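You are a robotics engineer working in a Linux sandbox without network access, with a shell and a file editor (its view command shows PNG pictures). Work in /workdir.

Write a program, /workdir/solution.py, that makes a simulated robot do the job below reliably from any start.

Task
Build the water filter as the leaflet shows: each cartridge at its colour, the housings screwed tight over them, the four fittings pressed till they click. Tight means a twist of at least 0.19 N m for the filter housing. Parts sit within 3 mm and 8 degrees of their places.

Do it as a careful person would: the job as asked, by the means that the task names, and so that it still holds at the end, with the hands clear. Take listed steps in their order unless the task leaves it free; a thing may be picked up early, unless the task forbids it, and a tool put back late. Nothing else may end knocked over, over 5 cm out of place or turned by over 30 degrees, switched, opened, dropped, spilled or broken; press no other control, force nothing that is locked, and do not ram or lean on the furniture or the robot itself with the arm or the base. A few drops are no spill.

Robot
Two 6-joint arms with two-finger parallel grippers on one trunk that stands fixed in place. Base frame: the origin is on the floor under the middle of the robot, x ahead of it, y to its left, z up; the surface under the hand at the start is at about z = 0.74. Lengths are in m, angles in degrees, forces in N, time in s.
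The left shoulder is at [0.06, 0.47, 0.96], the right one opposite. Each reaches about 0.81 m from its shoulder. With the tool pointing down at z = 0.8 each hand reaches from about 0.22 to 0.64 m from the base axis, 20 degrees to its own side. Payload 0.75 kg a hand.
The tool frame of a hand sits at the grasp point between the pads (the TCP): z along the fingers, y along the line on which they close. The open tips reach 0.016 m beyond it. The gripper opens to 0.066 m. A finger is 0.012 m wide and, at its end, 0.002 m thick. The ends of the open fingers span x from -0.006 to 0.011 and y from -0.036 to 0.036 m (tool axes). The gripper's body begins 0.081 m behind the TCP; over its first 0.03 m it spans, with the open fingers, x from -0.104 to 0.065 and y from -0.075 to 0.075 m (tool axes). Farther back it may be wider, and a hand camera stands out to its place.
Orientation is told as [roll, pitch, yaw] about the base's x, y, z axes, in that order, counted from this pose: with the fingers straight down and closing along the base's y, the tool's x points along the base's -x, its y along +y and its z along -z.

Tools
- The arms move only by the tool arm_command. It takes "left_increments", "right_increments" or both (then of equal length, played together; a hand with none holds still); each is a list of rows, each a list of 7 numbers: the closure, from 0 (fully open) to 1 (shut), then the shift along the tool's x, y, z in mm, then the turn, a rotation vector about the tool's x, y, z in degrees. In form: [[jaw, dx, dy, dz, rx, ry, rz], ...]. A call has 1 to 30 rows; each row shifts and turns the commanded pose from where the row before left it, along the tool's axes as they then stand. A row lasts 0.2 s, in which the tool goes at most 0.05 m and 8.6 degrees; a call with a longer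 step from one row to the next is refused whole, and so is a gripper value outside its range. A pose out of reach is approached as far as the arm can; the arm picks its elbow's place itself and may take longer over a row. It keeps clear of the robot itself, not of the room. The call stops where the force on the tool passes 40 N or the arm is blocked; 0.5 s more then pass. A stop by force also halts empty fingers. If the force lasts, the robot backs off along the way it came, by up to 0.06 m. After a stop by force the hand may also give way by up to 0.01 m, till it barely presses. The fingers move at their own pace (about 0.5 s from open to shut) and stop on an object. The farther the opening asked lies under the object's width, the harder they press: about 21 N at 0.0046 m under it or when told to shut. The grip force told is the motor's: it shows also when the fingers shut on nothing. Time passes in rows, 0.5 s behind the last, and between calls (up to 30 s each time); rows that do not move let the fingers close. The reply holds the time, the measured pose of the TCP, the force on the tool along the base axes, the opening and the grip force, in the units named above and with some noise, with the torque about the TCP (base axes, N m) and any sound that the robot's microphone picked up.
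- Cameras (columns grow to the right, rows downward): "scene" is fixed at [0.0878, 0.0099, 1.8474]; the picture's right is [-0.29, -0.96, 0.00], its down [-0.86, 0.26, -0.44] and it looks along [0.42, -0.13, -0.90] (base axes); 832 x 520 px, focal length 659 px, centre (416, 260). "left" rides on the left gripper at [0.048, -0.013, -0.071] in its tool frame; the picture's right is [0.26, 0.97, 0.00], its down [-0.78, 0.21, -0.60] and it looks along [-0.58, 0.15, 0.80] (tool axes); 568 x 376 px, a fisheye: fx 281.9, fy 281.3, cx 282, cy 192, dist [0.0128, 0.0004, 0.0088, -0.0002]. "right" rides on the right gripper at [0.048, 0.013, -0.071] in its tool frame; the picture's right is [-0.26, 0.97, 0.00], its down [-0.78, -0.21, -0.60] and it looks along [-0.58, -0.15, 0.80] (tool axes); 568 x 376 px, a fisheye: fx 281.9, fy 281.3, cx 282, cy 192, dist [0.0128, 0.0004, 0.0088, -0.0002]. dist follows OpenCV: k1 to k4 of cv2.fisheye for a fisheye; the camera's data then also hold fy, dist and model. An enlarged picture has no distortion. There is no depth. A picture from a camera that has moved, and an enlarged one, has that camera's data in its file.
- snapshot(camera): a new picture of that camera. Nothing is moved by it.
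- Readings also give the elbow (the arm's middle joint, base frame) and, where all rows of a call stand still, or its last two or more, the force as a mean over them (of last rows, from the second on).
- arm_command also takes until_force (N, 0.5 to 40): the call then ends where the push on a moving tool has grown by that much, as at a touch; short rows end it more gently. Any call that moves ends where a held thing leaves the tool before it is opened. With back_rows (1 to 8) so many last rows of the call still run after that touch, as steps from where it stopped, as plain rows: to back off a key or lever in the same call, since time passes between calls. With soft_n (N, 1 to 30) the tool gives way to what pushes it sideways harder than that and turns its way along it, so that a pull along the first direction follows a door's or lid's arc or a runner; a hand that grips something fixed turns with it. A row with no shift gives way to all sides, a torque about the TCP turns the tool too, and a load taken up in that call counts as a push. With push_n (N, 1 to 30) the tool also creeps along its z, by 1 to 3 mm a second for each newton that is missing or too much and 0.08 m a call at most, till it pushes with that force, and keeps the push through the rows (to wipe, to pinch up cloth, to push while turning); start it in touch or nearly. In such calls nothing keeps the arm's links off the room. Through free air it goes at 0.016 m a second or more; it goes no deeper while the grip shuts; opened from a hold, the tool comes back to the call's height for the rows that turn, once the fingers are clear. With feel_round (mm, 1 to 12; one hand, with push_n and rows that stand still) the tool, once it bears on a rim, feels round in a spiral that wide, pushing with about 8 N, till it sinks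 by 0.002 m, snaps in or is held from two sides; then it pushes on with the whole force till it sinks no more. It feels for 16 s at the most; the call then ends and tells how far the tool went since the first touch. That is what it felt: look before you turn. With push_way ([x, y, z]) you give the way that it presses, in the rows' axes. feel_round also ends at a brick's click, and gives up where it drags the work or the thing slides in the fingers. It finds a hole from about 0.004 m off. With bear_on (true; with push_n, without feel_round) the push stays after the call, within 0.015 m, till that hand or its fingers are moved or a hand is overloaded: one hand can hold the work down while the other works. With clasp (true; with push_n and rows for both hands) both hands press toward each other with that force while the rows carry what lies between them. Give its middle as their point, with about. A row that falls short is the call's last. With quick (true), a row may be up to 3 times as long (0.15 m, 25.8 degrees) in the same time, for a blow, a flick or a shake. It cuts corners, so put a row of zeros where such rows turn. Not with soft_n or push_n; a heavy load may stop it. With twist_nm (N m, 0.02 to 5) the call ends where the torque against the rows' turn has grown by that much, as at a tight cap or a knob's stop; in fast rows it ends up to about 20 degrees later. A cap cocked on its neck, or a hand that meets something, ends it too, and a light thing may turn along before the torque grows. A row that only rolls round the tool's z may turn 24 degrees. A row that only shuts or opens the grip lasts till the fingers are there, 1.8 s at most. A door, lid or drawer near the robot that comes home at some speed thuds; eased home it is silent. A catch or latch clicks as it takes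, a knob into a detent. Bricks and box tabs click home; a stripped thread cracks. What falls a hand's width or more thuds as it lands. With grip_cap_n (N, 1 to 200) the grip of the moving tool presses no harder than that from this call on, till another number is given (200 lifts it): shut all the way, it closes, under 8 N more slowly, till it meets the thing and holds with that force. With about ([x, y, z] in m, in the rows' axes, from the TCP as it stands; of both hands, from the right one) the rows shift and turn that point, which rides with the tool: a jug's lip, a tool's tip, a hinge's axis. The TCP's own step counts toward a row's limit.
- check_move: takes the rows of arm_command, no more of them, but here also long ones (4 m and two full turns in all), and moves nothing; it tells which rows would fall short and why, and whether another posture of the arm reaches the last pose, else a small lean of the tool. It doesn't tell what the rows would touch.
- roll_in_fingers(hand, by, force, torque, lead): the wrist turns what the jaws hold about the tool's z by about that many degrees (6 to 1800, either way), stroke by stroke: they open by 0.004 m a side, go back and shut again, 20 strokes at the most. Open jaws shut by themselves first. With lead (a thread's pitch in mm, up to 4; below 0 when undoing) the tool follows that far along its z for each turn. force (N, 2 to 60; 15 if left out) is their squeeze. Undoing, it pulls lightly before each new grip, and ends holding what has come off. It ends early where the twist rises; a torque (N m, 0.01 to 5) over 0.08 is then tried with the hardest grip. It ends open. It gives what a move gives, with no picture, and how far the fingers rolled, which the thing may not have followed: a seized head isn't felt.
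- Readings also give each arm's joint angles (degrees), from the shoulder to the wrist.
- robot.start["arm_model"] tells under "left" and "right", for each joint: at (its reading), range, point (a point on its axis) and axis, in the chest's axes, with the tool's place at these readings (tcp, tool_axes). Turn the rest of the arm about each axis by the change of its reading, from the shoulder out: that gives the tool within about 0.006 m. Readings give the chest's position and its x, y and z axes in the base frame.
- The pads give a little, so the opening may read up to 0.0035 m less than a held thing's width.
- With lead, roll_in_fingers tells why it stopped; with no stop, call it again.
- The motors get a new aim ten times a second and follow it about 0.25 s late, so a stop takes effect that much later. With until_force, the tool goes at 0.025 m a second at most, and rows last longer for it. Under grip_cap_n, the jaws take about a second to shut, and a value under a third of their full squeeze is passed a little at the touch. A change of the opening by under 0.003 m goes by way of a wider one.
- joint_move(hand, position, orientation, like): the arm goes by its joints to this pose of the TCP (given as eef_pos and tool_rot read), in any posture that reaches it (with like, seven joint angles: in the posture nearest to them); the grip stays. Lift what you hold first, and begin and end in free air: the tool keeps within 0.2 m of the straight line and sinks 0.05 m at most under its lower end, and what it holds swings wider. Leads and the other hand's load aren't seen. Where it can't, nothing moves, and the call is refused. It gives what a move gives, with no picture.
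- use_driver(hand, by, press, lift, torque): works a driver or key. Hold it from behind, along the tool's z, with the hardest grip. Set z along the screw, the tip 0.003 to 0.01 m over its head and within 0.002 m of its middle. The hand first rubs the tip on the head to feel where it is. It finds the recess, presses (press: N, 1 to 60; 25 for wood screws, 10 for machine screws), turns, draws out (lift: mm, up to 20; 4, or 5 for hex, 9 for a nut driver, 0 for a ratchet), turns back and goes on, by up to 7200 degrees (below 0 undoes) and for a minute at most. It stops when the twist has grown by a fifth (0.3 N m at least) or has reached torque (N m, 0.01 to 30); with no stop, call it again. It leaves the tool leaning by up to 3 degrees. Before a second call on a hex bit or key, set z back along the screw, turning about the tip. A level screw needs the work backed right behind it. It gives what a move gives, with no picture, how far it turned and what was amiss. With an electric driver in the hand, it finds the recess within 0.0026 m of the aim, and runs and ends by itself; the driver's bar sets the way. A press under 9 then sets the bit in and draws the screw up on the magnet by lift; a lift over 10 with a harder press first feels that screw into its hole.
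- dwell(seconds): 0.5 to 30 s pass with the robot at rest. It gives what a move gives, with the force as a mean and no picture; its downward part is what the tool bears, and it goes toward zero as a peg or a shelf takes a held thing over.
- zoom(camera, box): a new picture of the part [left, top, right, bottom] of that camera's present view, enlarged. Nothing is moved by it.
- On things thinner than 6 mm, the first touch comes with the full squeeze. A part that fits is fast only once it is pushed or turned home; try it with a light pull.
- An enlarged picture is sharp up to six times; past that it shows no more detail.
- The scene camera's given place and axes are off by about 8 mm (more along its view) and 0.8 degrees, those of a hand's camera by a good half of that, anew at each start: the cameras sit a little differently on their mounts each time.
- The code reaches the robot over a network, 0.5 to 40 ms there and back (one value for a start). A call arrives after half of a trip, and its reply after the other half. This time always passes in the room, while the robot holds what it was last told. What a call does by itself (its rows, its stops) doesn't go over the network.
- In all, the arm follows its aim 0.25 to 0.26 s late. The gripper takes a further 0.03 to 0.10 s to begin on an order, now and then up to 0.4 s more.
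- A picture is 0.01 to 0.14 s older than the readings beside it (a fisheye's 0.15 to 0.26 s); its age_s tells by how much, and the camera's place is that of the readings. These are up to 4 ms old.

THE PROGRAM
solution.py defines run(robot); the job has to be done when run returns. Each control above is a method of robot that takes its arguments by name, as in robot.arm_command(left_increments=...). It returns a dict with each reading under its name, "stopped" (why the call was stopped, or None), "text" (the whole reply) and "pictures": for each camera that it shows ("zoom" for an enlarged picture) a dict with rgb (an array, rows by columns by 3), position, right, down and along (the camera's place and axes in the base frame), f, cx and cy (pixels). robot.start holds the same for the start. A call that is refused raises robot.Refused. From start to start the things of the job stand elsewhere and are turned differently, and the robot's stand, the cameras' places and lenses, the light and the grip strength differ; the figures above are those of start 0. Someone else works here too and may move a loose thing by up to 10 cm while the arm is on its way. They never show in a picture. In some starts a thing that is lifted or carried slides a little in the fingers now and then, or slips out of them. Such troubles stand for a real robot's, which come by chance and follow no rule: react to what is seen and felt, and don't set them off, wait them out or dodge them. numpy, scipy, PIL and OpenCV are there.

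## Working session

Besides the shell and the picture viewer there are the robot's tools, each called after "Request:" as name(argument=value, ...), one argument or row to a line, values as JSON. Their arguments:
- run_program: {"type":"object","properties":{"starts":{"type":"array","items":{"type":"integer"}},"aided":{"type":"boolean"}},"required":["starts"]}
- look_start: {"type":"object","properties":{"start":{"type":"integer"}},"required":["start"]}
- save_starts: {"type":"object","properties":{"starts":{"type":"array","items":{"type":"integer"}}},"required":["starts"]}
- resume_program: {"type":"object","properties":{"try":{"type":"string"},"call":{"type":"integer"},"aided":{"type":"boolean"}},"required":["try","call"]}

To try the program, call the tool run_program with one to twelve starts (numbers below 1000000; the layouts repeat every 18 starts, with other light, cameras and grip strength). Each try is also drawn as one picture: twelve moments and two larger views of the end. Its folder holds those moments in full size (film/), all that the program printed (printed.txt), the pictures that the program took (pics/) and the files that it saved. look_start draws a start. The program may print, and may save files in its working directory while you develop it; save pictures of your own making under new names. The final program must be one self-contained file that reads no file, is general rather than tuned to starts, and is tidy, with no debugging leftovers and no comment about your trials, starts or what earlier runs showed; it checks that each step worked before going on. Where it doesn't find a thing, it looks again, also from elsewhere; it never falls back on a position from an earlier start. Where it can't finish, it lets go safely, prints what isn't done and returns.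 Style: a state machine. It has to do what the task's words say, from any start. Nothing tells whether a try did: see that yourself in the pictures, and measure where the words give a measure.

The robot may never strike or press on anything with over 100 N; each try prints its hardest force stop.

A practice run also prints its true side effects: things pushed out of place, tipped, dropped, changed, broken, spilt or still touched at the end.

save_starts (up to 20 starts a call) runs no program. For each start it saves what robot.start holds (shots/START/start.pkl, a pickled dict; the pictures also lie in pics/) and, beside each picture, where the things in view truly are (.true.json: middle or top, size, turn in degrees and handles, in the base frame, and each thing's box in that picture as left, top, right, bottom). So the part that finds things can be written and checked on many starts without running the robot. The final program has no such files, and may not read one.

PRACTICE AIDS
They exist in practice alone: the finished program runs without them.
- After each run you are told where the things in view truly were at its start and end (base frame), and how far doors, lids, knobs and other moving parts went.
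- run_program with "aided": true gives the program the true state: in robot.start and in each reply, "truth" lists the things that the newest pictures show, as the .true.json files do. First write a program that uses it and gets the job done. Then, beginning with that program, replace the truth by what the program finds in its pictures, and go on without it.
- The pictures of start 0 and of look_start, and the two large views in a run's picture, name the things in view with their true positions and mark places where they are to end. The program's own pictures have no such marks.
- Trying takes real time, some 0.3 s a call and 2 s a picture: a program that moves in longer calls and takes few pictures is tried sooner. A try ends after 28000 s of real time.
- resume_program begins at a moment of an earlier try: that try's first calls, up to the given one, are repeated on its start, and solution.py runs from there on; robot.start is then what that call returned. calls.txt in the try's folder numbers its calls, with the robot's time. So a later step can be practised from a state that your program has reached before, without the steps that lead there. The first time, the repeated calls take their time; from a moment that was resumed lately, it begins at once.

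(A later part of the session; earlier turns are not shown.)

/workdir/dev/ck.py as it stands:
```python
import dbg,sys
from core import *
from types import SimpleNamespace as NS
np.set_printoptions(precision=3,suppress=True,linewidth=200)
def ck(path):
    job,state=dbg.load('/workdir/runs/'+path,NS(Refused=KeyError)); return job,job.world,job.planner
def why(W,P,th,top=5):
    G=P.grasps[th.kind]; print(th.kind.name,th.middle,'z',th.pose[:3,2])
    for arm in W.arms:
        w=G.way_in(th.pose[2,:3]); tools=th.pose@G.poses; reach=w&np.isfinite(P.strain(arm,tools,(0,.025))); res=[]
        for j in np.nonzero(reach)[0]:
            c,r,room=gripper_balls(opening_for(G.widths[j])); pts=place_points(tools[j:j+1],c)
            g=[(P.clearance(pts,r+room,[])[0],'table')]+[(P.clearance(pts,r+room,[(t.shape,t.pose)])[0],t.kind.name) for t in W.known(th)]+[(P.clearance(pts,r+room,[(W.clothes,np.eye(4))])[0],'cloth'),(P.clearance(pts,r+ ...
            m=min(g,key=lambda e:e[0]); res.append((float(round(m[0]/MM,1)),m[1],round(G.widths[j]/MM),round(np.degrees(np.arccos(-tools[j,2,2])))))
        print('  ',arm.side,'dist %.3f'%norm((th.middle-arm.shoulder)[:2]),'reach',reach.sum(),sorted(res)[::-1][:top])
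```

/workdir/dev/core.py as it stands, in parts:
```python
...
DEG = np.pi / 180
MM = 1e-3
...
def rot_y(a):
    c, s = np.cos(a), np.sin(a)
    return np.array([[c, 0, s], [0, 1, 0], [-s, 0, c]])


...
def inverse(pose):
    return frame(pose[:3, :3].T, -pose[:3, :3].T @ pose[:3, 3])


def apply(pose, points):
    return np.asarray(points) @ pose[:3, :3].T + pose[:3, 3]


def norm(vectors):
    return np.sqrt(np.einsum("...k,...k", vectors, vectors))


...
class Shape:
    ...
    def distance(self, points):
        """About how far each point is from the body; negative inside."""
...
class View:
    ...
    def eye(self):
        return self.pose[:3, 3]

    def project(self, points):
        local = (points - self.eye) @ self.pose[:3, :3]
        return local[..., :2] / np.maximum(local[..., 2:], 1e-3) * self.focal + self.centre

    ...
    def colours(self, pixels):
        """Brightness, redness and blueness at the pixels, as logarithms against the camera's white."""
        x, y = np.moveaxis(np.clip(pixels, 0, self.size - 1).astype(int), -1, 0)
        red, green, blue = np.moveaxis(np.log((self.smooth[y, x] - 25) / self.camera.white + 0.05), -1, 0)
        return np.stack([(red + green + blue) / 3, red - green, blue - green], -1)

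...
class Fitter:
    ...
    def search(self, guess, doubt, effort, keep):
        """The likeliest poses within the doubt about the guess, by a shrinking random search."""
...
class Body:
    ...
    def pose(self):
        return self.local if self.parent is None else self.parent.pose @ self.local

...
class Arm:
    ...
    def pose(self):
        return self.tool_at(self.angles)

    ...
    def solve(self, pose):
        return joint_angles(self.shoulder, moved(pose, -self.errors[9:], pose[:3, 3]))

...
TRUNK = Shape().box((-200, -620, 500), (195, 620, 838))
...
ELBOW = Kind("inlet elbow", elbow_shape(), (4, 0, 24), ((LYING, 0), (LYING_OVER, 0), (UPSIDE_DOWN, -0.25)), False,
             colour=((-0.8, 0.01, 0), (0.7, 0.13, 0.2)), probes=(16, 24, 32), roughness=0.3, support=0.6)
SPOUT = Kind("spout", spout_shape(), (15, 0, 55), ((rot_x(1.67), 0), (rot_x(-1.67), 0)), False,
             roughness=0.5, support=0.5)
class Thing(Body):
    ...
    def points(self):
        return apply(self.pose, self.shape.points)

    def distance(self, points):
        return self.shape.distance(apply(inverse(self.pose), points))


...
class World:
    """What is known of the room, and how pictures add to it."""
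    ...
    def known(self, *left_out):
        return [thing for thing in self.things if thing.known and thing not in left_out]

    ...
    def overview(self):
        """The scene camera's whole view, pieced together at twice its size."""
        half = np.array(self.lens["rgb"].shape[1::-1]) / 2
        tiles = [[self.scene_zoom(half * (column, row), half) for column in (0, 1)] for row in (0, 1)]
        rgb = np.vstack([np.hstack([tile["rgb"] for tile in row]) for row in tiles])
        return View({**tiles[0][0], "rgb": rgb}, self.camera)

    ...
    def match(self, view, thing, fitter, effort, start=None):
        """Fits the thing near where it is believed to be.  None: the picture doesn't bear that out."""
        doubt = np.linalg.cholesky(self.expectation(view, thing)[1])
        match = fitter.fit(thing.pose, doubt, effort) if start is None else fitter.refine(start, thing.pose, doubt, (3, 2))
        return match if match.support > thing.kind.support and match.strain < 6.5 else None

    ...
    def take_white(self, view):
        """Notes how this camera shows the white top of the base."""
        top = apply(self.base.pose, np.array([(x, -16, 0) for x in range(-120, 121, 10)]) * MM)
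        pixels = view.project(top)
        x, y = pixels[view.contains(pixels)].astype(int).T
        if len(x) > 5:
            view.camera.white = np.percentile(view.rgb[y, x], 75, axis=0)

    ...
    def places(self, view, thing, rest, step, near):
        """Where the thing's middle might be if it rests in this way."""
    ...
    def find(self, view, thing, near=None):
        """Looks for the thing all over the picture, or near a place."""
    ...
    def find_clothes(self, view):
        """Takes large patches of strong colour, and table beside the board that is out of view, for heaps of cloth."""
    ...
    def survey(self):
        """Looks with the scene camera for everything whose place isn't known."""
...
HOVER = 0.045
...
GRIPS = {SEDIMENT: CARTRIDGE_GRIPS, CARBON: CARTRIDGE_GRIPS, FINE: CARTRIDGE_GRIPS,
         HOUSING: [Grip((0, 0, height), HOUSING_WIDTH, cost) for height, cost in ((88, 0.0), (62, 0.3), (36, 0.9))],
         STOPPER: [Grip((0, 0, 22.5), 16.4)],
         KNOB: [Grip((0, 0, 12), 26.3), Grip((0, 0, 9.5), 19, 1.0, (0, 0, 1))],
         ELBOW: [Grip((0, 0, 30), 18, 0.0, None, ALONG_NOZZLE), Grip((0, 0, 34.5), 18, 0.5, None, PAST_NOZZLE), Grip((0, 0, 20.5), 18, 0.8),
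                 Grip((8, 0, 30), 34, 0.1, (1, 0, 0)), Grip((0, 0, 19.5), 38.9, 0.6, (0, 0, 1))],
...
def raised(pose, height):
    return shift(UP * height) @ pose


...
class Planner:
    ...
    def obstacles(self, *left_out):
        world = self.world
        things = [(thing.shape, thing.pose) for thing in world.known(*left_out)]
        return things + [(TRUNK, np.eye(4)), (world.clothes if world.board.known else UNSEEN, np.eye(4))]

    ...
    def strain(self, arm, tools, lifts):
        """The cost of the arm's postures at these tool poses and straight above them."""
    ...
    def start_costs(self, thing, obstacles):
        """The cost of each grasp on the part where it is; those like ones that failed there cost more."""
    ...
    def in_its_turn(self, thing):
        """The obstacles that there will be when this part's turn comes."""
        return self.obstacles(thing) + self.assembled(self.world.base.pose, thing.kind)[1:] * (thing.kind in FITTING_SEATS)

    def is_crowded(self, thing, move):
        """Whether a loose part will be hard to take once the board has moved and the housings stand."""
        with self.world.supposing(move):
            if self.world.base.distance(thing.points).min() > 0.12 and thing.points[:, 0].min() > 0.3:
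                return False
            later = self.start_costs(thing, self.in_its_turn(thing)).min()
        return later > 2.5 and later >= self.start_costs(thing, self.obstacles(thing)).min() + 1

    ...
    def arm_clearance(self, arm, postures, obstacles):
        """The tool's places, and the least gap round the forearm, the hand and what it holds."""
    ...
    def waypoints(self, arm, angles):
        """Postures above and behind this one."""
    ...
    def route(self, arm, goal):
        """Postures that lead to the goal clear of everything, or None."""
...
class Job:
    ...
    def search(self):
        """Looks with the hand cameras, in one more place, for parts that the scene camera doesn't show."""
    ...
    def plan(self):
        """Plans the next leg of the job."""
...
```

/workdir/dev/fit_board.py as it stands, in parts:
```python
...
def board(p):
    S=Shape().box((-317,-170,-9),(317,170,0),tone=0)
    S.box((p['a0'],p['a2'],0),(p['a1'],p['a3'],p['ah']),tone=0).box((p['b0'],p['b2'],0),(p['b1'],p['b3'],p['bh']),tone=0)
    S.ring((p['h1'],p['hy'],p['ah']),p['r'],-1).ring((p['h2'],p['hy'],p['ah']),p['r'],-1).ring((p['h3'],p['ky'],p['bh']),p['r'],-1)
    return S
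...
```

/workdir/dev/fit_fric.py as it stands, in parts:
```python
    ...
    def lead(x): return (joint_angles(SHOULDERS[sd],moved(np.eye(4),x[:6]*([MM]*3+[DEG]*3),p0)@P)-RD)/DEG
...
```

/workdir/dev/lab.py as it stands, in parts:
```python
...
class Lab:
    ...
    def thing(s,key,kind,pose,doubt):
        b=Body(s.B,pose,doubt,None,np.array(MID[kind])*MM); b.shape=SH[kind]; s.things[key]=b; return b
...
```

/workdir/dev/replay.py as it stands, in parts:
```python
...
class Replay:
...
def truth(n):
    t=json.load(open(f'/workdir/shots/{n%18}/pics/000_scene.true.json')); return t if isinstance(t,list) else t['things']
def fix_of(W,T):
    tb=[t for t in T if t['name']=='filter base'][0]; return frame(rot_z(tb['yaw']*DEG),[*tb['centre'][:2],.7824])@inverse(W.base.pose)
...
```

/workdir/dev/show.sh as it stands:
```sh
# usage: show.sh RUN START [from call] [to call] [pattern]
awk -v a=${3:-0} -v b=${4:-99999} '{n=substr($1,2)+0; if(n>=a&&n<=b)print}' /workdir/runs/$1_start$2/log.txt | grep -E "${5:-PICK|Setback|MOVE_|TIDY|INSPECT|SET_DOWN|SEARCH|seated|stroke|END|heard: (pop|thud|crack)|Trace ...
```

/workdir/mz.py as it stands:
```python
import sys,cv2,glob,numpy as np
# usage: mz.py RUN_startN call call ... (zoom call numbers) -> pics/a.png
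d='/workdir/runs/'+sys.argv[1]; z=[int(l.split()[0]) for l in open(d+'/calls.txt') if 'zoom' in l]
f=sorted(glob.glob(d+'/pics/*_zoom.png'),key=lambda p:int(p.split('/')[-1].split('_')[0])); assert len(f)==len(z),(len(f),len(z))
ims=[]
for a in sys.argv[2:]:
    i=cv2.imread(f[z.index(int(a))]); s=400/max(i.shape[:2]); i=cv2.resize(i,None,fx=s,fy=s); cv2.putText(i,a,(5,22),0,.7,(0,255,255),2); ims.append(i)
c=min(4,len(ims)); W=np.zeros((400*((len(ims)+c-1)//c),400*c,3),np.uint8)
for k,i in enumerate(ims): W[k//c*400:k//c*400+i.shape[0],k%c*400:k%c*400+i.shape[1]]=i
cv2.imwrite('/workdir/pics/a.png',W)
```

```bash
cd /workdir; W=150 sh dev/show.sh 026 98 646 656 '.'; cat > dev/t47.py <<'E'
from ck import *
import builtins
print=builtins.print
job,W,P=ck('026_start98/ck655.pkl'); job.plan(); leg=job.leg; arm=leg.arm; th=leg.thing
for a in W.arms: print(a.side,a.angles/DEG,a.pose[:3,3],a.gap)
print(th.pose)
for h in (HOVER,.025):
    T=raised(th.pose@leg.grasp,h); q=arm.solve(T); print(h,P.strain(arm,(th.pose@leg.grasp)[None],(h,)),q/DEG,P.route(arm,q))
    print([(t.kind.name,P.arm_clearance(arm,np.array([arm.angles,q]),[(t.shape,t.pose)])[1]) for t in W.known() if P.arm_clearance(arm,np.array([arm.angles,q]),[(t.shape,t.pose)])[1].min()<.028])
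    print(P.arm_clearance(arm,np.array([arm.angles,q]),[(TRUNK,np.eye(4))])[1],P.arm_clearance(arm,np.array([arm.angles,q]),[(W.clothes,np.eye(4))])[1])
    print(np.array(P.waypoints(arm,arm.angles))/DEG); print(np.array(P.waypoints(arm,q))/DEG)
E
cd /tmp; python3 /workdir/dev/t47.py
```

```text
[646 t1037] line z 0.7832 err [-0.1 0.6 0.3] [-0.1 0.1 -0.1] F [-2.9, -3.4, 2.0]
[647 t1038] line z 0.7778 err [0.6 0.3 1.8] [0.1 0.1 0.1] F [-5.0, -3.0, 10.2]
[647 t1038] lower spout -> -2.2 aside [0. 0.] off [ 0.5 0.4 -2.2] sight [ 0.3 -0. -0.9]
[647 t1038] RELEASE 
[648 t1039] push [-0. -0. -1.5] F [-0.9, 1.6, 9.2] [ 206.5 -145.1 -31. ]
[649 t1040] grip 0.0389 gap 0.0386 0.0 F [1.3, 2.1, 2.9]
[650 t1042] line z 0.8224 err [ 0.4 0.5 -1.2] [-0.1 0.4 0.1] F [3.7, 4.4, -4.3]
[651 t1042] see#212 spout True sup 0.89 n 300 st 0.8 [-0.5 -0.4 0.4] [0.7 0.1 1.3]
[651 t1042] CHOOSE 
[653 t1042] see#213 inlet elbow True sup 0.95 n 58 st 0.7 [-0.3 0.5 -0.2] [ 0.1 -0.3 -0.8]
[653 t1042] PICK spout right w25 43>43 filter base c0.7
[653 t1042] Setback: no free way for the arm.
[653 t1042] CHOOSE 
[655 t1042] see#214 inlet elbow True sup 0.94 n 58 st 0.2 [ 0. -0. -0.1] [-0. -0.2 -0.1]
[655 t1042] PICK spout right w25 43>43 filter base c0.7
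[655 t1042] Setback: no free way for the arm.
[655 t1042] CHOOSE 
right [ 52.943  19.813 136.635 -79.74   50.662 -30.513] [ 0.365 -0.319  0.821] 0.0386
left [ 71.804 -17.694 101.74    0.566  96.094  -0.57 ] [0.14  0.72  1.096] 0.0324
[[-0.474  0.881  0.004  0.374]
 [-0.881 -0.474 -0.007 -0.324]
 [-0.004 -0.007  1.     0.751]
 [ 0.     0.     0.     1.   ]]
0.045 [0.066] [ 9.466 35.998 95.185 25.095 85.967 27.317] None
[('spout', array([0.012, 0.007]))]
[0.018 0.03 ] [0.03 0.03]
[[ 52.943  11.679 136.419 -73.298  52.614 -40.873]
 [ 52.943   2.671 134.454 -65.943  56.454 -53.509]
 [ 52.943  -7.    128.774 -58.089  63.708 -69.151]
 [ 52.943   6.807 144.747 -75.888  51.696 -36.654]
 [ 52.943  -8.75  148.368 -67.489  55.469 -50.747]
 [ 52.943 -38.347 150.924 -54.711  68.807 -77.518]
 [ 59.317  14.188 137.358 -70.926  54.607 -35.58 ]
 [ 65.769   9.164 136.849 -62.968  59.851 -40.068]
 [ 52.943 -12.     82.      0.     85.    -15.257]]
[[  9.466  31.307  94.427  25.032  90.904  29.626]
 [  9.466  26.288  92.057  25.266  97.595  32.773]
 [  9.466  21.103  86.009  26.368 107.713  37.78 ]
 [  9.466  25.412 105.193  25.079  86.491  27.563]
 [  9.466  15.136 110.286  25.035  91.187  29.758]
 [  9.466  -4.304 118.604  25.554 101.248  34.532]
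 [  7.412  35.926  88.308  23.824  92.965  28.713]
 [  5.544  36.827  80.168  23.033 100.247  30.123]
 [  9.466 -12.     82.      0.     85.     13.658]]
0.025 [0.065] [ 9.466 38.542 95.187 25.194 83.663 26.231] None
[('spout', array([0.012, 0.015]))]
[0.018 0.03 ] [0.03 0.03]
[[ 52.943  11.679 136.419 -73.298  52.614 -40.873]
 [ 52.943   2.671 134.454 -65.943  56.454 -53.509]
 [ 52.943  -7.    128.774 -58.089  63.708 -69.151]
 [ 52.943   6.807 144.747 -75.888  51.696 -36.654]
 [ 52.943  -8.75  148.368 -67.489  55.469 -50.747]
 [ 52.943 -38.347 150.924 -54.711  68.807 -77.518]
 [ 59.317  14.188 137.358 -70.926  54.607 -35.58 ]
 [ 65.769   9.164 136.849 -62.968  59.851 -40.068]
 [ 52.943 -12.     82.      0.     85.    -15.257]]
[[  9.466  33.583  94.932  25.04   88.384  28.449]
 [  9.466  28.174  93.196  25.125  94.857  31.477]
 [  9.466  22.346  88.073  25.943 104.745  36.262]
 [  9.466  27.931 105.696  25.189  83.755  26.274]
 [  9.466  17.43  111.428  25.044  88.073  28.303]
 [  9.466  -2.554 120.845  25.269  97.643  32.796]
 [  7.412  38.159  88.682  23.791  90.58   27.66 ]
 [  5.544  38.728  80.946  22.867  97.78   29.066]
 [  9.466 -12.     82.      0.     85.     13.115]]
```

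```bash
cd /workdir; cat > dev/t47.py <<'E'
from ck import *
import builtins
print=builtins.print
job,W,P=ck('026_start98/ck655.pkl'); job.plan(); leg=job.leg; arm=leg.arm; th=leg.thing
q=arm.solve(raised(th.pose@leg.grasp,HOVER)); ob=P.obstacles()
for a in (arm.angles,q):
    print('end')
    for w in P.waypoints(arm,a):
        ps=np.linspace(a,w,8); print((P.arm_clearance(arm,ps,ob)[1]/MM).round(1))
print(inverse(th.pose)@arm.pose); print(leg.grasp)
E
cd /tmp; python3 /workdir/dev/t47.py; grep -n "def gripper_balls" -A28 /workdir/src/d_parts.py
```

```text
end
[11.9  9.2  5.3  2.1 -1.5 -4.2 -4.4 -4. ]
[11.9  3.6 -5.2 -4.   3.5 15.6 27.5 30. ]
[11.9 -4.4  1.3 24.1 30.  30.  30.  30. ]
[11.9  8.5  4.2 -0.2 -3.5 -4.6 -4.7 -6. ]
[11.9  2.9 -3.8  2.  10.3 20.3 30.  30. ]
[11.9 -5.1 21.3 30.  30.  30.  30.  30. ]
[11.9 14.  10.3  6.5  2.6 -1.4 -5.6 -9.9]
[ 11.9  11.3   4.5  -2.8 -10.7  -9.5  -2.3   4.9]
[11.9  6.8 30.  30.  30.  30.  30.  30. ]
end
[ 6.8  5.2  1.7  0.1 -4.1 -4.2 -4.2 -4.2]
[ 6.8  1.5 -3.2 -3.3  5.3 17.7 30.  30. ]
[ 6.8 -2.   1.6 22.7 30.  30.  30.  30. ]
[ 6.8  1.3 -6.  -6.2 -5.3 -3.1  4.4 12.2]
[ 6.8 -6.4 -4.1  5.7 22.  30.  30.  30. ]
[ 6.8 -5.3 22.9 30.  30.  30.  30.  30. ]
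[ 6.8  9.1 10.1 11.5 12.8 13.8 15.  17. ]
[ 6.8 10.4 13.3 15.6 21.4 29.6 30.  30. ]
[ 6.8 16.3 30.  30.  30.  30.  30.  30. ]
[[-0.009  1.    -0.006 -0.   ]
 [ 0.63   0.01   0.776 -0.011]
 [ 0.776  0.003 -0.63   0.07 ]
 [ 0.     0.     0.     1.   ]]
[[-0.    -1.    -0.     0.   ]
 [-0.731  0.    -0.682  0.011]
 [ 0.682  0.    -0.731  0.03 ]
 [ 0.     0.     0.     1.   ]]
108:def gripper_balls(gap):
109-    """Centres and radii of balls that fill the hand, in the tool frame, and the room each needs."""
110-    balls = []
111-    for z in (15, 9, 1, -9, -21, -35, -50, -68):
112-        x0, x1, y0, y1 = finger_section(max(z, -55))
113-        radius = (y1 - y0) / 2
114-        balls += [(x, side * (gap / MM / 2 + y0 + radius), z, radius, min(1 + (15 - z) / 12, 4))
115-                  for x in np.linspace(x0 + 0.7 * radius, x1 - 0.7 * radius, 3) for side in (1, -1)]
116-    balls += [(x, y, -93, 15, 5) for x in (8, -24) for y in (-62, -31, 0, 31, 62)]
117-    balls += [(x, side * y, z, r, 5) for x, y, z, r in ((52, 12, -79, 17), (-98, 8, -106, 21), (-78, 8, -116, 21)) for side in (1, -1)]
118-    balls += [(-6, side * 14, -89, 15, 5) for side in (1, -1)]
119-    balls += [(32, 0, -92, 16, 5), (-52, 0, -115, 20, 5), (-10, 0, -127, 42, 5), (0, 0, -165, 38, 8), (0, 0, -205, 42, 8)]
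120-    balls = np.array(balls) * MM
121-    return balls[:, :3], balls[:, 3], balls[:, 4]
```

```bash
cd /workdir; W=200 sh dev/show.sh 026 109 0 60 'PICK|Setback|useful|survey' | cut -c1-400;  W=200 sh dev/show.sh 026 109 595 600 '.'; cat > dev/t48.py <<'E'
from ck import *
import builtins,glob,re
import ck as C
print=builtins.print; C.print=print
cks=sorted(int(re.search(r'ck(\d+)',f)[1]) for f in glob.glob('/workdir/runs/026_start109/ck*.pkl')); print(cks[:12])
for c in (cks[1],cks[2],cks[3],553):
    job,W,P=ck(f'026_start109/ck{c}.pkl'); th=W.parts[-1]
    if not th.known: continue
    print(c,th.middle,P.start_costs(th,P.obstacles(th)).min(),P.start_costs(th,P.in_its_turn(th)).min(),P.is_crowded(th,np.zeros(3)))
why(W,P,th)
E
cd /tmp; python3 /workdir/dev/t48.py
```

```text
[23 t16] survey boa(520,-169,749;0) bas(407,-164,783;0) lea(902,-68,867;3) car(678,91,795;1) car(531,117,795;0) car(460,49,795;1) hou(485,-399,805;1) hou(564,-451,805;0) hou(763,-305,768;89) sto(421,1
[34 t57] useful 1.3 None None
[34 t57] useful 1.3 None None
[48 t101] PICK spout right w9 6>13 table c16.1
[54 t145] Setback: the spout needs another grasp.
[55 t145] useful 1.3 None None
[55 t145] useful 1.3 None None
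[56 t145] PICK sediment cartridge right w39 24>24 filter base c0.1
[595 t958] see#203 spout True sup 0.91 n 300 st 1.8 [-0.2 0.5 -0.8] [-4.1 5.2 -0.1]
[595 t958] Setback: no way to take the spout.
[595 t958] CHOOSE 
[597 t958] see#204 inlet elbow True sup 0.95 n 56 st 0.2 [-0. 0. -0.3] [-0. -0. 0.]
[597 t958] PICK spout right w25 24>24 table c11.0
[598 t976] go right [ 24 52 54 19 89 -75] err [-0.8 0.6 0. ] [-0.3 0.2 -0.2]
[599 t976] see#205 spout True sup 0.91 n 225 st 2.2 [ 0.9 -0.4 -2.5] [ 3.8 -5. -0.2]
[599 t976] Setback: the spout needs another grasp.
[599 t976] CHOOSE 
[0, 23, 48, 54, 55, 56, 65, 74, 78, 79, 89, 98]
23 [ 0.494 -0.172  0.761] 3.5040036779257724 inf True
48 [ 0.503 -0.176  0.761] 3.7034308682063366 inf True
54 [ 0.503 -0.176  0.76 ] inf inf True
553 [ 0.503 -0.175  0.758] inf inf True
spout [ 0.503 -0.175  0.758] z [-0.192  0.973 -0.13 ]
   right dist 0.534 reach 194 [(-3.7, 'housing', 9, 33), (-4.0, 'filter base', 25, 27), (-4.2, 'filter base', 25, 33), (-4.2, 'filter base', 25, 33), (-4.2, 'filter base', 25, 27)]
   left dist 0.782 reach 0 []
```

View /workdir/runs/026_start109/film.png

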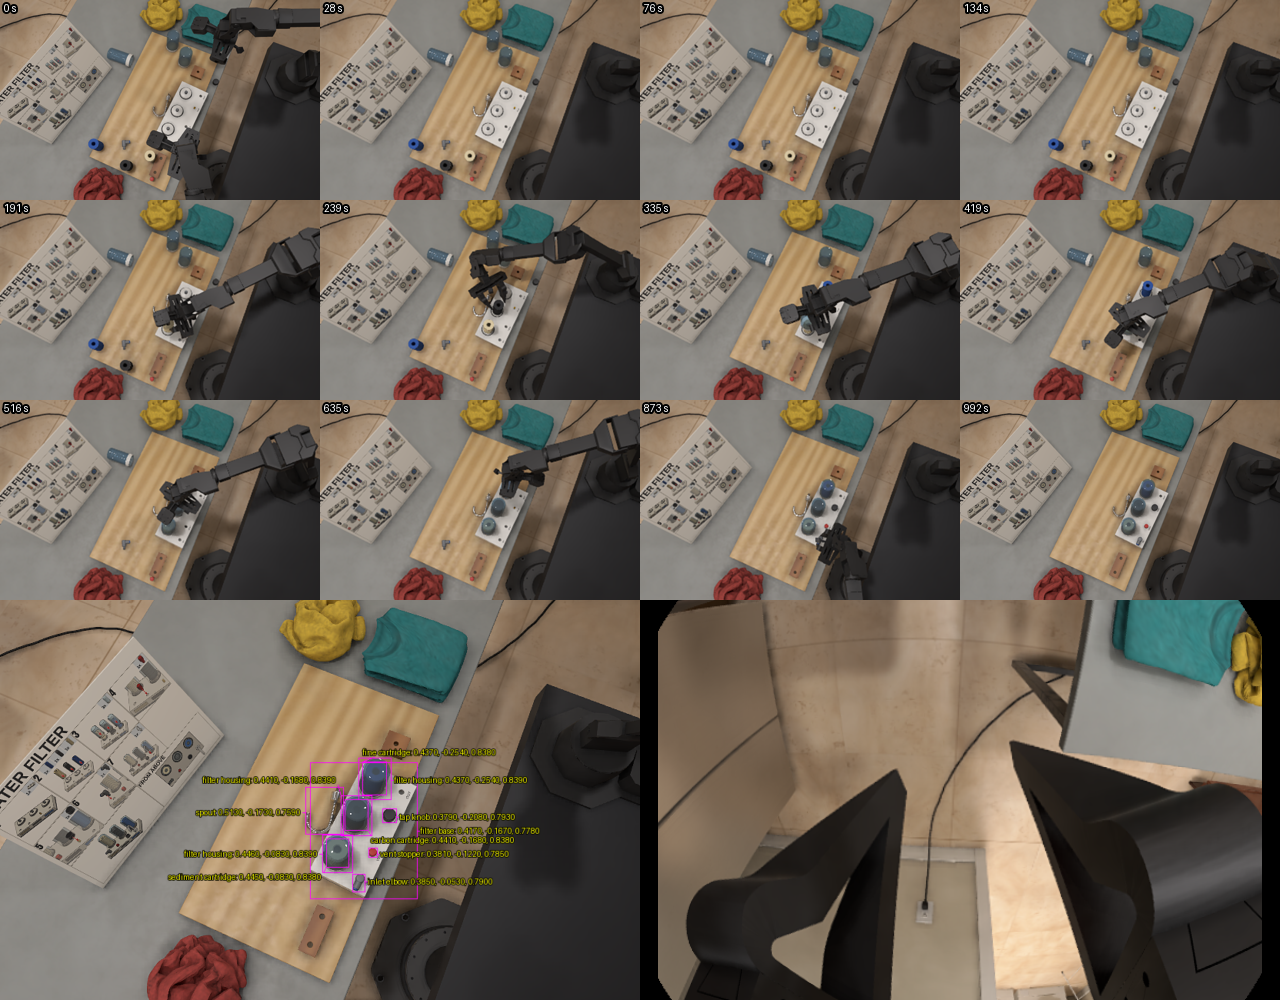

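```bash
cd /workdir; W=200 sh dev/show.sh 026 109 34 56 '.' | cut -c1-140; cat > dev/t48.py <<'E'
from ck import *
import builtins,glob,re
import ck as C
print=builtins.print; C.print=print
for c in (48,54):
    job,W,P=ck(f'026_start109/ck{c}.pkl'); th=W.parts[-1]
    print(th.pose, W.board.pose[2,3], th.points[:,2].min()); why(W,P,th,12)
    G=P.grasps[th.kind]
    for k,g in enumerate(GRIPS[SPOUT]):
        print(g.centre, apply(th.pose,np.array(g.centre)*MM), W.base.distance(apply(th.pose,np.array(g.centre)*MM)[None]))
E
cd /tmp; python3 /workdir/dev/t48.py; grep -n "def spout_shape" -A12 /workdir/src/d_parts.py; grep -n "def finger_section" -A14 /workdir/src/d_parts.py
```

```text
[34 t57] see#19 filter base True sup 0.85 n 740 st 1.5 [ 0.8 -1.1 -0.2] [-0.1 -0.1 0.2]
[34 t57] useful 1.3 None None
[34 t57] useful 1.3 None None
[35 t76] go right [-72 -18 102 0 96 0] err [-0.3 1.6 -1.9] [ 0.2 -0.1 0.1]
[38 t85] go left [ -52 56 37 -24 61 -135] err [-1.2 1.4 -4. ] [0.3 0.2 0. ]
[39 t85] see#20 fingers True sup 0.85 n 308 st 1.3 [ 0.7 -2.6 2.3] [ 0.1 -0.1 0. ]
[40 t85] see#21 filter base True sup 0.84 n 681 st 2.1 [ 1.1 -0.1 -7.1] [ 1.7 -1.7 0.4]
[41 t90] go left [-72 51 49 28 56 -53] err [-0.4 0.5 -1.2] [0. 0.2 0.2]
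[42 t90] see#22 fingers True sup 0.94 n 304 st 0.6 [-0. 0. 0.] [-0. -0. -0.]
[43 t90] see#23 filter base True sup 0.89 n 557 st 0.5 [-0.8 -0.3 -0.4] [-0.1 0.1 -0.1]
[44 t97] go left [-70 56 35 24 63 134] err [ 0.1 0.8 -3.5] [0.2 0.3 0.2]
[45 t97] see#24 fingers True sup 0.92 n 304 st 0.5 [ 0. -0. -0.] [ 0. 0. -0.]
[46 t97] see#25 filter base True sup 0.91 n 612 st 0.7 [ 0.1 -0.5 0.3] [-0. 0. -0.]
[47 t101] go left [-42 31 78 12 37 161] err [-0.1 1.2 -0.3] [ 0.1 0.2 -0. ]
[48 t101] see#26 inlet elbow True sup 0.94 n 215 st 0.6 [ 0.3 -0.9 0.2] [-0.6 -0.4 0.1]
[48 t101] PICK spout right w9 6>13 table c16.1
[50 t136] go left [ 72 -18 102 0 96 0] err [-0.2 0.6 -0.8] [-0.1 0.1 0.1]
[53 t145] go right [ 38 58 42 2 86 -155] err [ 1.6 0.7 -2.6] [ 0.2 0. -0.1]
[54 t145] see#27 spout True sup 0.83 n 273 st 2.4 [ 1.1 -1.3 -3.8] [-7.1 -0.7 -0.2]
[54 t145] Setback: the spout needs another grasp.
[54 t145] CHOOSE 
[55 t145] useful 1.3 None None
[55 t145] useful 1.3 None None
[55 t145] CHOOSE 
[56 t145] PICK sediment cartridge right w39 24>24 filter base c0.1
[[ 0.972  0.106 -0.21   0.5  ]
 [ 0.211  0.004  0.978 -0.233]
 [ 0.105 -0.994 -0.018  0.761]
 [ 0.     0.     0.     1.   ]] 0.7487162590858757 0.7478766553526375
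spout [ 0.503 -0.176  0.761] z [-0.21   0.978 -0.018]
   right dist 0.533 reach 177 [(1.9, 'filter base', 9, 6), (-0.2, 'filter base', 9, 6), (-0.9, 'filter base', 9, 2), (-2.1, 'filter base', 9, 14), (-3.7, 'filter base', 9, 10), (-7.4, 'filter base', 9, 15), (-7.5, 'filter base', 25, 25), (-7.5, 'filter base', 9, 34), (-7.5, 'filter base', 9, 15), (-7.6, 'filter base', 25, 25), (-7.6, 'filter base', 9, 25), (-7.7, 'filter base', 25, 34)]
   left dist 0.784 reach 0 []
(0, 0, 23) [ 0.495 -0.21   0.76 ] [0.02]
(0, 0, 48) [ 0.49  -0.186  0.76 ] [0.013]
(0, 0, 70) [ 0.485 -0.164  0.76 ] [0.007]
(7.6, 0, 98.2) [ 0.486 -0.135  0.76 ] [0.007]
(26, 0, 105.8) [ 0.503 -0.124  0.762] [0.023]
[[ 0.971  0.127 -0.202  0.5  ]
 [ 0.216 -0.11   0.97  -0.233]
 [ 0.101 -0.986 -0.134  0.765]
 [ 0.     0.     0.     1.   ]] 0.748806041019709 0.748709218285405
spout [ 0.503 -0.176  0.76 ] z [-0.202  0.97  -0.134]
   right dist 0.533 reach 160 [(-3.3, 'filter base', 9, 10), (-5.2, 'filter base', 9, 10), (-7.2, 'filter base', 25, 28), (-7.4, 'filter base', 25, 19), (-7.5, 'filter base', 25, 36), (-7.7, 'filter base', 25, 28), (-7.7, 'filter base', 25, 19), (-7.7, 'filter base', 9, 28), (-7.9, 'filter base', 9, 19), (-7.9, 'filter base', 9, 8), (-8.2, 'filter base', 25, 10), (-8.3, 'filter base', 9, 19)]
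   left dist 0.784 reach 0 []
(0, 0, 23) [ 0.495 -0.211  0.762] [0.02]
(0, 0, 48) [ 0.49  -0.186  0.759] [0.013]
(0, 0, 70) [ 0.486 -0.165  0.756] [0.008]
(7.6, 0, 98.2) [ 0.487 -0.136  0.753] [0.008]
(26, 0, 105.8) [ 0.504 -0.125  0.754] [0.023]
66:def spout_shape():
67-    shape = Shape().lathe(STEM + [(12.4, 12.45), (29.7, 12.45), (35, 5.3), (35, 4.5), (79.8, 4.5)])
68-    arc = [(26 - 26 * np.cos(a), 0, 79.8 + 26 * np.sin(a)) for a in np.arange(9) * np.pi / 8]
69-    joints = np.array(arc + [(52, 0, 71)])
70-    for a, b in zip(joints, joints[1:]):
71-        shape.lathe([(0, 4.5), (norm(b - a), 4.5)], a, b - a)
72-    del shape.rings[-19:-1]
73-    return shape
74-
75-
76-def finger_section(z):
77-    """Least and greatest x, inner and outer y of a shut finger at this z, in millimetres."""
78-    back = 16 - z
76:def finger_section(z):
77-    """Least and greatest x, inner and outer y of a shut finger at this z, in millimetres."""
78-    back = 16 - z
79-    return -1 - 0.36 * back, 9 + 0.196 * back, 0.1 * back, 1.7 + 0.441 * back
80-
81-
82-def finger_edges(gap):
83-    """The edges of the fingers that a hand camera sees clearly, in the tool frame."""
84-    (x0, x1, y0, y1), (u0, u1, v0, v1) = finger_section(16), finger_section(-34)
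85-    chains = [[(u0, v0, -34), (x0, y0, 16), (x1, y0, 16)], [(x1, y1, 16), (u1, v1, -34)],
86-              [(-8.9, v0, -34), (2.7, 1.75, -1.8), (9, v0, -34)]]
87-    shape = Shape()
88-    for side in (1, -1):
89-        for chain in chains:
90-            shape.line((np.array(chain) + (0, gap / MM / 2, 0)) * (1, side, 1))
```

```bash
cd /workdir; cat runs/02[3-6]*/log.txt | grep -E "PICK (spout|inlet)" | awk '{ if ($4=="spout") print $4,$6,$8; else print $5,$7,$9}' | sort | uniq -c; W=260 sh dev/show.sh 026 114 0 115 'survey|see#.*(elbow|hous)|Setback|not there|heard|SEARCH' | grep -v SEARCH | cut -c1-330; for f in runs/02[3-6]_start{60,78,96,114}; do [ -f $f/log.txt ] && grep -m1 survey $f/log.txt | grep -o "elb[^ ]*"; done
```

```text
      3 elbow w18 board
     22 elbow w18 filter
     32 elbow w34 board
     18 elbow w34 filter
     22 elbow w34 table
      8 elbow w39 table
     39 spout w25 board
     46 spout w25 filter
     15 spout w25 table
      8 spout w9 filter
      3 spout w9 table
[14 t15] see#7 housing True sup 0.68 n 450 st 2.5 [ 1.6 -3.5 0.8] [-0.4 -0.5 0. ]
[16 t15] see#8 housing True sup 0.72 n 448 st 3.1 [-0.6 3.1 2.7] [-0. -0.7 2.2]
[17 t15] see#9 housing True sup 0.67 n 443 st 2.4 [-2.5 0.2 0.9] [-0.2 -0.4 0. ]
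[22 t15] survey boa(444,-169,749;0) bas(548,-115,782;0) lea(842,-168,872;0) car(605,66,795;0) car(469,95,795;0) car(382,72,795;1) hou(450,-328,805;0) hou(695,-364,768;89) hou(495,-450,805;0) sto(521,132,768;0) kno(357,-143,759;0) elb?(4,0,24;0) spo(343,-260,75
[93 t243] Setback: the inlet elbow is not to be found.
[94 t243] not there housing 0.05 173
[95 t243] not there housing 0.02 448
[101 t250] see#26 housing True sup 0.73 n 441 st 2.4 [ 2.9 -2.6 0.7] [-0.2 -0.3 0. ]
[103 t250] survey boa(438,-171,748;0) bas(544,-118,782;1) lea(836,-172,872;0) car(602,63,795;0) car(466,93,795;0) car(379,70,795;1) hou(502,-372,805;0) hou(688,-368,768;90) hou(488,-452,805;0) sto(518,129,768;0) kno(352,-144,759;0) elb?(4,0,24;0) spo(337,-261,
[112 t279] !! heard: thud 
elb?(4,0,24;0)
elb?(4,0,24;0)
elb?(4,0,24;0)
```

View /workdir/runs/026_start114/film.png

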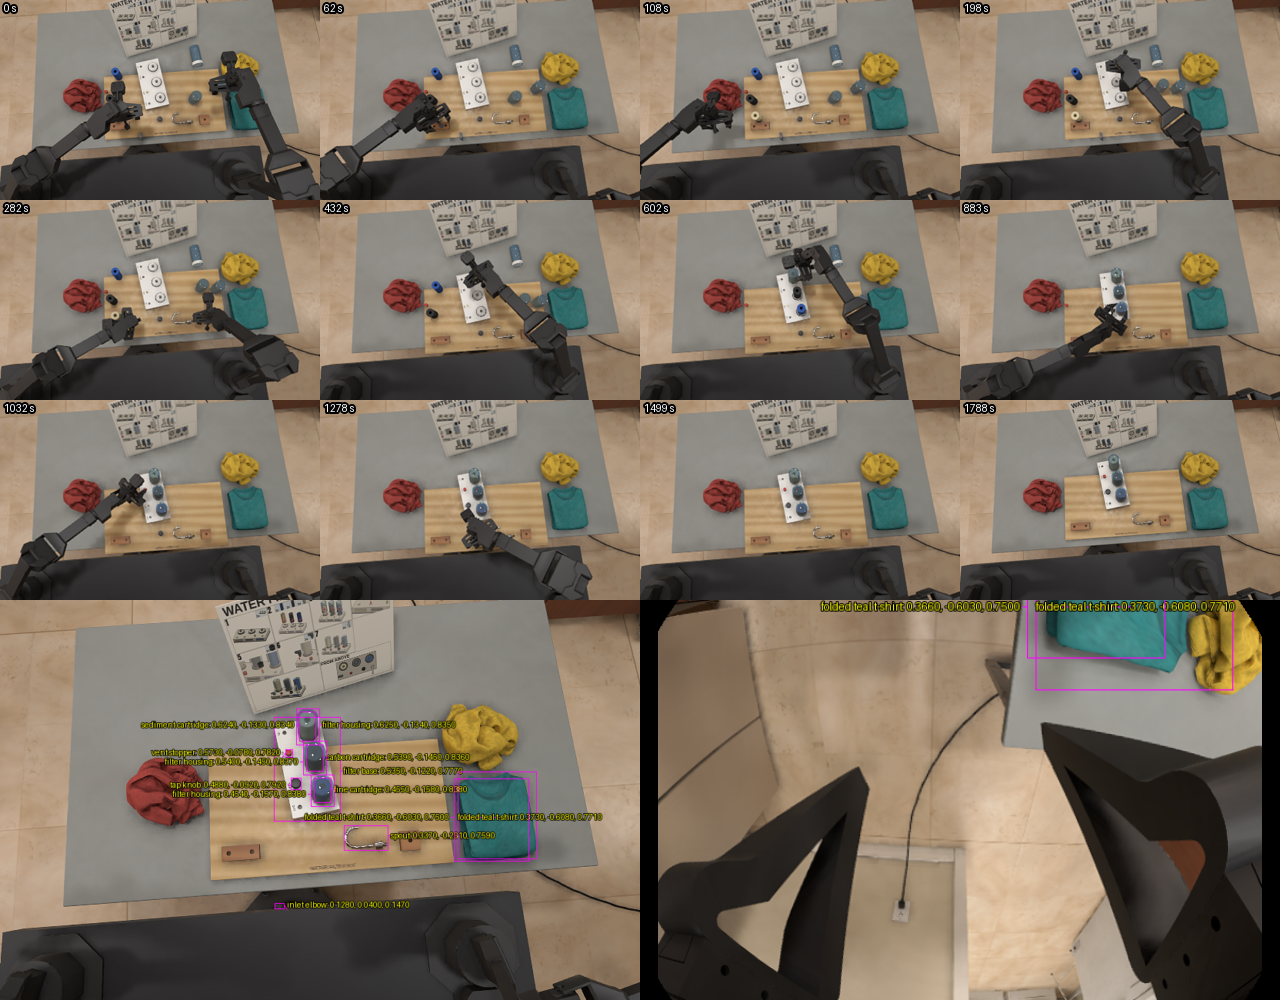

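```bash
cd /workdir; cat dev/replay.py; ls runs/026_start114/pics | head -30 | tr '\n' ' '; head -30 runs/026_start114/calls.txt | cut -c1-140; python3 mz.py 026_start114 17 18 19 20 21 22
```

```text
"""Replays the first survey of a run from its recorded scene pictures."""
from shapefit import *
import pickle,time,sys,json,glob
np.set_printoptions(precision=2,suppress=True,linewidth=200)
def pic(f):
    c=json.load(open(f)); c['rgb']=cv2.imread(f[:-4]+'png')[...,::-1].copy(); return c
class Replay:
    def __init__(s,run):
        d=f'/workdir/runs/{run}/pics/'; s.N=int(run.split('start')[1]); s.start=pickle.load(open(f'/workdir/shots/{s.N%18}/start.pkl','rb')); s.n=0
        s.L=s.start['pictures']['scene']=pic(d+'000_scene.json'); Z=[]
        for f in sorted(glob.glob(d+'*_zoom.json'),key=lambda f:int(f.split('/')[-1].split('_')[0])):
            if json.load(open(f))['position']!=s.L['position']: break
            Z.append(pic(f))
        s.M=dict(Z[0],rgb=np.vstack([np.hstack([Z[0]['rgb'],Z[1]['rgb']]),np.hstack([Z[2]['rgb'],Z[3]['rgb']])])); s.Z=sorted(Z[4:],key=lambda z:z['f'])
        for h,sg in (('left',1),('right',-1)):
            s.start[h+'_eef_pos']=[.06+.28*np.cos(70*DEG),sg*(.47+.28*np.sin(70*DEG)),1.06]; s.start[h+'_tool_rot']=[0,0,sg*70]
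    def zoom(s,camera,box):
        s.n+=1; L=s.L; k=832/(box[2]-box[0]); c=dict(L,f=L['f']*k,cx=(L['cx']-box[0])*k,cy=(L['cy']-box[1])*k); out=None
        for src in [s.M]+(s.Z if k>2.1 else []):
            r=c['f']/src['f']; A=np.array([[r,0,c['cx']-r*src['cx']+(r-1)/2],[0,r,c['cy']-r*src['cy']+(r-1)/2]])
            im=cv2.warpAffine(src['rgb'],A,(832,520),flags=cv2.INTER_CUBIC,borderMode=cv2.BORDER_REPLICATE); m=cv2.warpAffine(np.ones((src['rgb'].shape[:2]),np.uint8),A,(832,520),flags=cv2.INTER_NEAREST)>0
            if out is None: out=im
            else: out[m]=im[m]
        c['rgb']=out; return {'pictures':{'zoom':c}}
def truth(n):
    t=json.load(open(f'/workdir/shots/{n%18}/pics/000_scene.true.json')); return t if isinstance(t,list) else t['things']
def fix_of(W,T):
    tb=[t for t in T if t['name']=='filter base'][0]; return frame(rot_z(tb['yaw']*DEG),[*tb['centre'][:2],.7824])@inverse(W.base.pose)
if __name__=='__main__':
    from fake import check
    for run in sys.argv[1:]:
        R=Replay(run); W=World(R); t=time.time(); W.survey(); T=truth(R.N)
        print(run,f'{time.time()-t:.0f}s z{R.n}',check(W,T) if any(t['name']=='filter base' for t in T) else [t.kind.name for t in W.things if not t.known],flush=True)
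        if os.environ.get('SAVE'): pickle.dump(([(th.known,th.pose) for th in W.things],W.clothes),open(f'/workdir/dev/w{R.N%18}.pkl','wb'))
000_left.json 000_left.png 000_right.json 000_right.png 000_scene.json 000_scene.png 007_zoom.json 007_zoom.png 008_zoom.json 008_zoom.png 009_zoom.json 009_zoom.png 010_zoom.json 010_zoom.png 011_zoom.json 011_zoom.png 013_zoom.json 013_zoom.png 014_zoom.json 014_zoom.png 015_zoom.json 015_zoom.png 016_zoom.json 016_zoom.png 017_zoom.json 017_zoom.png 018_zoom.json 018_zoom.png 019_zoom.json 019_zoom.png 1 4.5 s joint_move
2 7.8 s arm_command
3 8.5 s joint_move
4 15.1 s arm_command
5 15.1 s zoom
6 15.2 s zoom
7 15.2 s zoom
8 15.2 s zoom
9 22.9 s zoom
10 23.9 s zoom
11 25.0 s zoom
12 26.2 s zoom
13 26.2 s zoom
14 26.3 s zoom
15 27.0 s zoom
16 27.1 s zoom
17 27.6 s zoom
18 28.6 s zoom
19 29.7 s zoom
20 33.1 s zoom
21 33.2 s zoom
22 40.8 s zoom
23 41.7 s joint_move
24 48.3 s arm_command
25 49.4 s arm_command
26 49.7 s zoom
27 50.2 s zoom
28 52.4 s arm_command
29 52.7 s zoom
30 53.2 s zoom
```

View /workdir/pics/a.png

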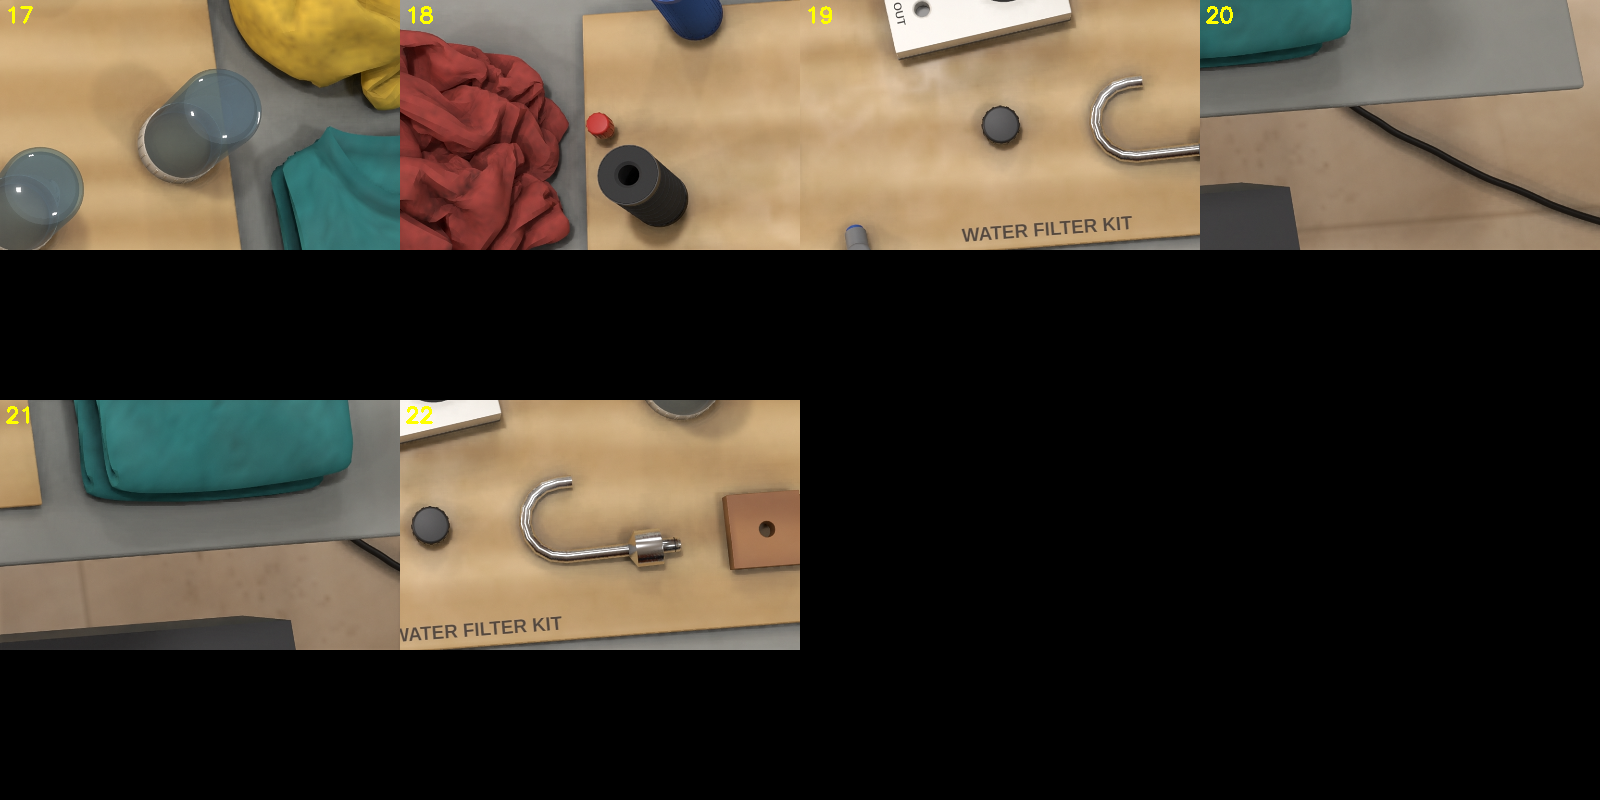

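```bash
cd /workdir; cat > dev/t49.py <<'E'
from replay import *
import core
run=sys.argv[1]
R=Replay(run); W=World(R); view=W.overview()
for th in W.things[:3]:
    W.find(view,th)
    if th is W.base: W.take_white(view); W.find_clothes(view)
T=truth(R.N); fix=fix_of(W,T); te=[t for t in T if 'elbow' in t['name']][0]; print(te); P=apply(inverse(fix),np.array(te['centre'])); print(P,view.project(P))
th=W.parts[-2]; k=ELBOW
print('col',view.colours(view.project(P[None]+np.array([(0,0,0),(.005,0,0),(0,.005,0),(-.005,0,0),(0,-.005,0)]))))
for rest,odds in k.rests:
    pl=W.places(view,th,rest,.005,None); print(len(pl),norm(pl-P).min())
f0=World.try_out
def to(s,view,thing,rough,*a):
    r=f0(s,view,thing,rough,*a); print(' rough',[(round(float(sc),2),int(norm(apply(p,thing.pivot)-P)/MM)) for sc,p in rough[:10]]); print(' leads',[(round(float(l.merit),2),int(norm(apply(l.match.pose,thing.pivot)-P)/MM)) for l in r]); return r
World.try_out=to
f1=World.look_closer
def lc(s,thing,lead,pics):
    l=f1(s,thing,lead,pics); print('closer',round(l.merit,2),int(norm(apply(l.match.pose,thing.pivot)-P)/MM)); return l
World.look_closer=lc
print(W.find(view,th),th.pose)
x,y=view.project(P).astype(int); cv2.imwrite('/workdir/pics/b.png',cv2.resize(view.rgb[y-50:y+50,x-80:x+80,::-1],None,fx=5,fy=5))
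E
cd /tmp; python3 /workdir/dev/t49.py 026_start114
```

```text
{'name': 'inlet elbow', 'centre': [0.262, -0.041, 0.754], 'size': [0.034, 0.018, 0.039], 'yaw': -169.0, 'tilt': 32, 'foot_top_z': [0.729, 0.78], 'box': [268, 253, 289, 271]}
[ 0.28 -0.04  0.75] [734.15 711.4 ]
col [[-0.54 -0.02  0.03]
 [-0.55 -0.01  0.03]
 [-0.54 -0.01  0.03]
 [-0.88 -0.02  0.03]
 [-0.74 -0.01  0.02]]
8442 0.0042938391570151516
8442 0.0042938391570151516
8488 0.0038835703047530997
 rough [(0.39, 500), (0.35, 503), (0.34, 513), (0.32, 608), (0.31, 513), (0.3, 627), (0.3, 640), (0.29, 491), (0.29, 295), (0.28, 294)]
 leads [(0.5, 495), (0.46, 502), (0.42, 618), (0.38, 619), (0.39, 644)]
 rough [(0.38, 490), (0.33, 490), (0.33, 503), (0.32, 700), (0.31, 404), (0.31, 681), (0.31, 561), (0.29, 133), (0.29, 454), (0.29, 299)]
 leads [(0.51, 493), (0.51, 494), (0.38, 400)]
 rough [(0.48, 223), (0.47, 467), (0.47, 624), (0.47, 713), (0.46, 223), (0.45, 294), (0.45, 294), (0.44, 371), (0.44, 223), (0.43, 257)]
 leads [(0.28, 221), (0.31, 624)]
 rough [(0.33, 153), (0.28, 178), (0.27, 153), (0.25, 153), (0.25, 153), (0.25, 99), (0.23, 178), (0.23, 102), (0.22, 104), (0.21, 174)]
 leads [(0.47, 172)]
closer 0.43 494
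closer 0.45 494
closer 0.44 496
closer 0.28 175
 rough [(0.8, 492), (0.8, 490), (0.77, 489), (0.76, 485), (0.74, 494), (0.73, 495), (0.73, 492), (0.72, 491), (0.71, 487), (0.71, 486)]
 leads [(0.45, 495), (0.57, 491), (0.56, 488), (0.55, 484), (0.55, 495)]
True [[-0.24 -0.94 -0.26  0.65]
 [ 0.95 -0.17 -0.28 -0.37]
 [ 0.21 -0.31  0.93  0.74]
 [ 0.    0.    0.    1.  ]]
```

```bash
cd /workdir/dev; cat > t50.py <<'E'
from replay import *
import core
ELBOW.rests+=((rot_y(40*DEG),-0.08),)
f1=World.look_closer
def lc(s,thing,lead,pics):
    l=f1(s,thing,lead,pics)
    if thing.kind is ELBOW: print(' closer',round(lead.merit,2),round(l.merit,2),apply(l.match.pose,thing.pivot),round(np.degrees(np.arccos(l.match.pose[2,2]))))
    return l
World.look_closer=lc
for run in sys.argv[1:]:
    R=Replay(run); W=World(R); W.survey(); th=W.parts[-2]; print(run,th.known,th.middle,th.pose[2,:3],[t['centre'] for t in truth(R.N) if 'elbow' in t['name']],flush=True)
E
cd /tmp; (python3 /workdir/dev/t50.py 026_start114 025_start96 > a.txt 2>&1 &); python3 /workdir/dev/t50.py 023_start60 024_start78; sleep 5; cat a.txt
```

```text
 closer 0.71 0.77 [ 0.27 -0.04  0.76] 31
 closer 0.6 0.46 [ 0.27 -0.04  0.77] 22
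023_start60 True [ 0.27 -0.04  0.76] [-0.52 -0.    0.85] [[0.262, -0.041, 0.754]]
 closer 0.71 0.79 [ 0.27 -0.04  0.77] 31
024_start78 True [ 0.27 -0.03  0.76] [-0.52 -0.    0.85] [[0.262, -0.041, 0.754]]
 closer 0.7 0.68 [ 0.27 -0.04  0.76] 31
 closer 0.7 0.67 [ 0.27 -0.04  0.77] 30
 closer 0.56 0.38 [ 0.28 -0.04  0.77] 31
026_start114 True [ 0.27 -0.04  0.76] [-0.5   0.01  0.87] [[0.262, -0.041, 0.754]]
 closer 0.71 0.69 [ 0.27 -0.04  0.77] 29
025_start96 True [ 0.27 -0.04  0.76] [-0.49 -0.    0.87] [[0.262, -0.041, 0.754]]
```

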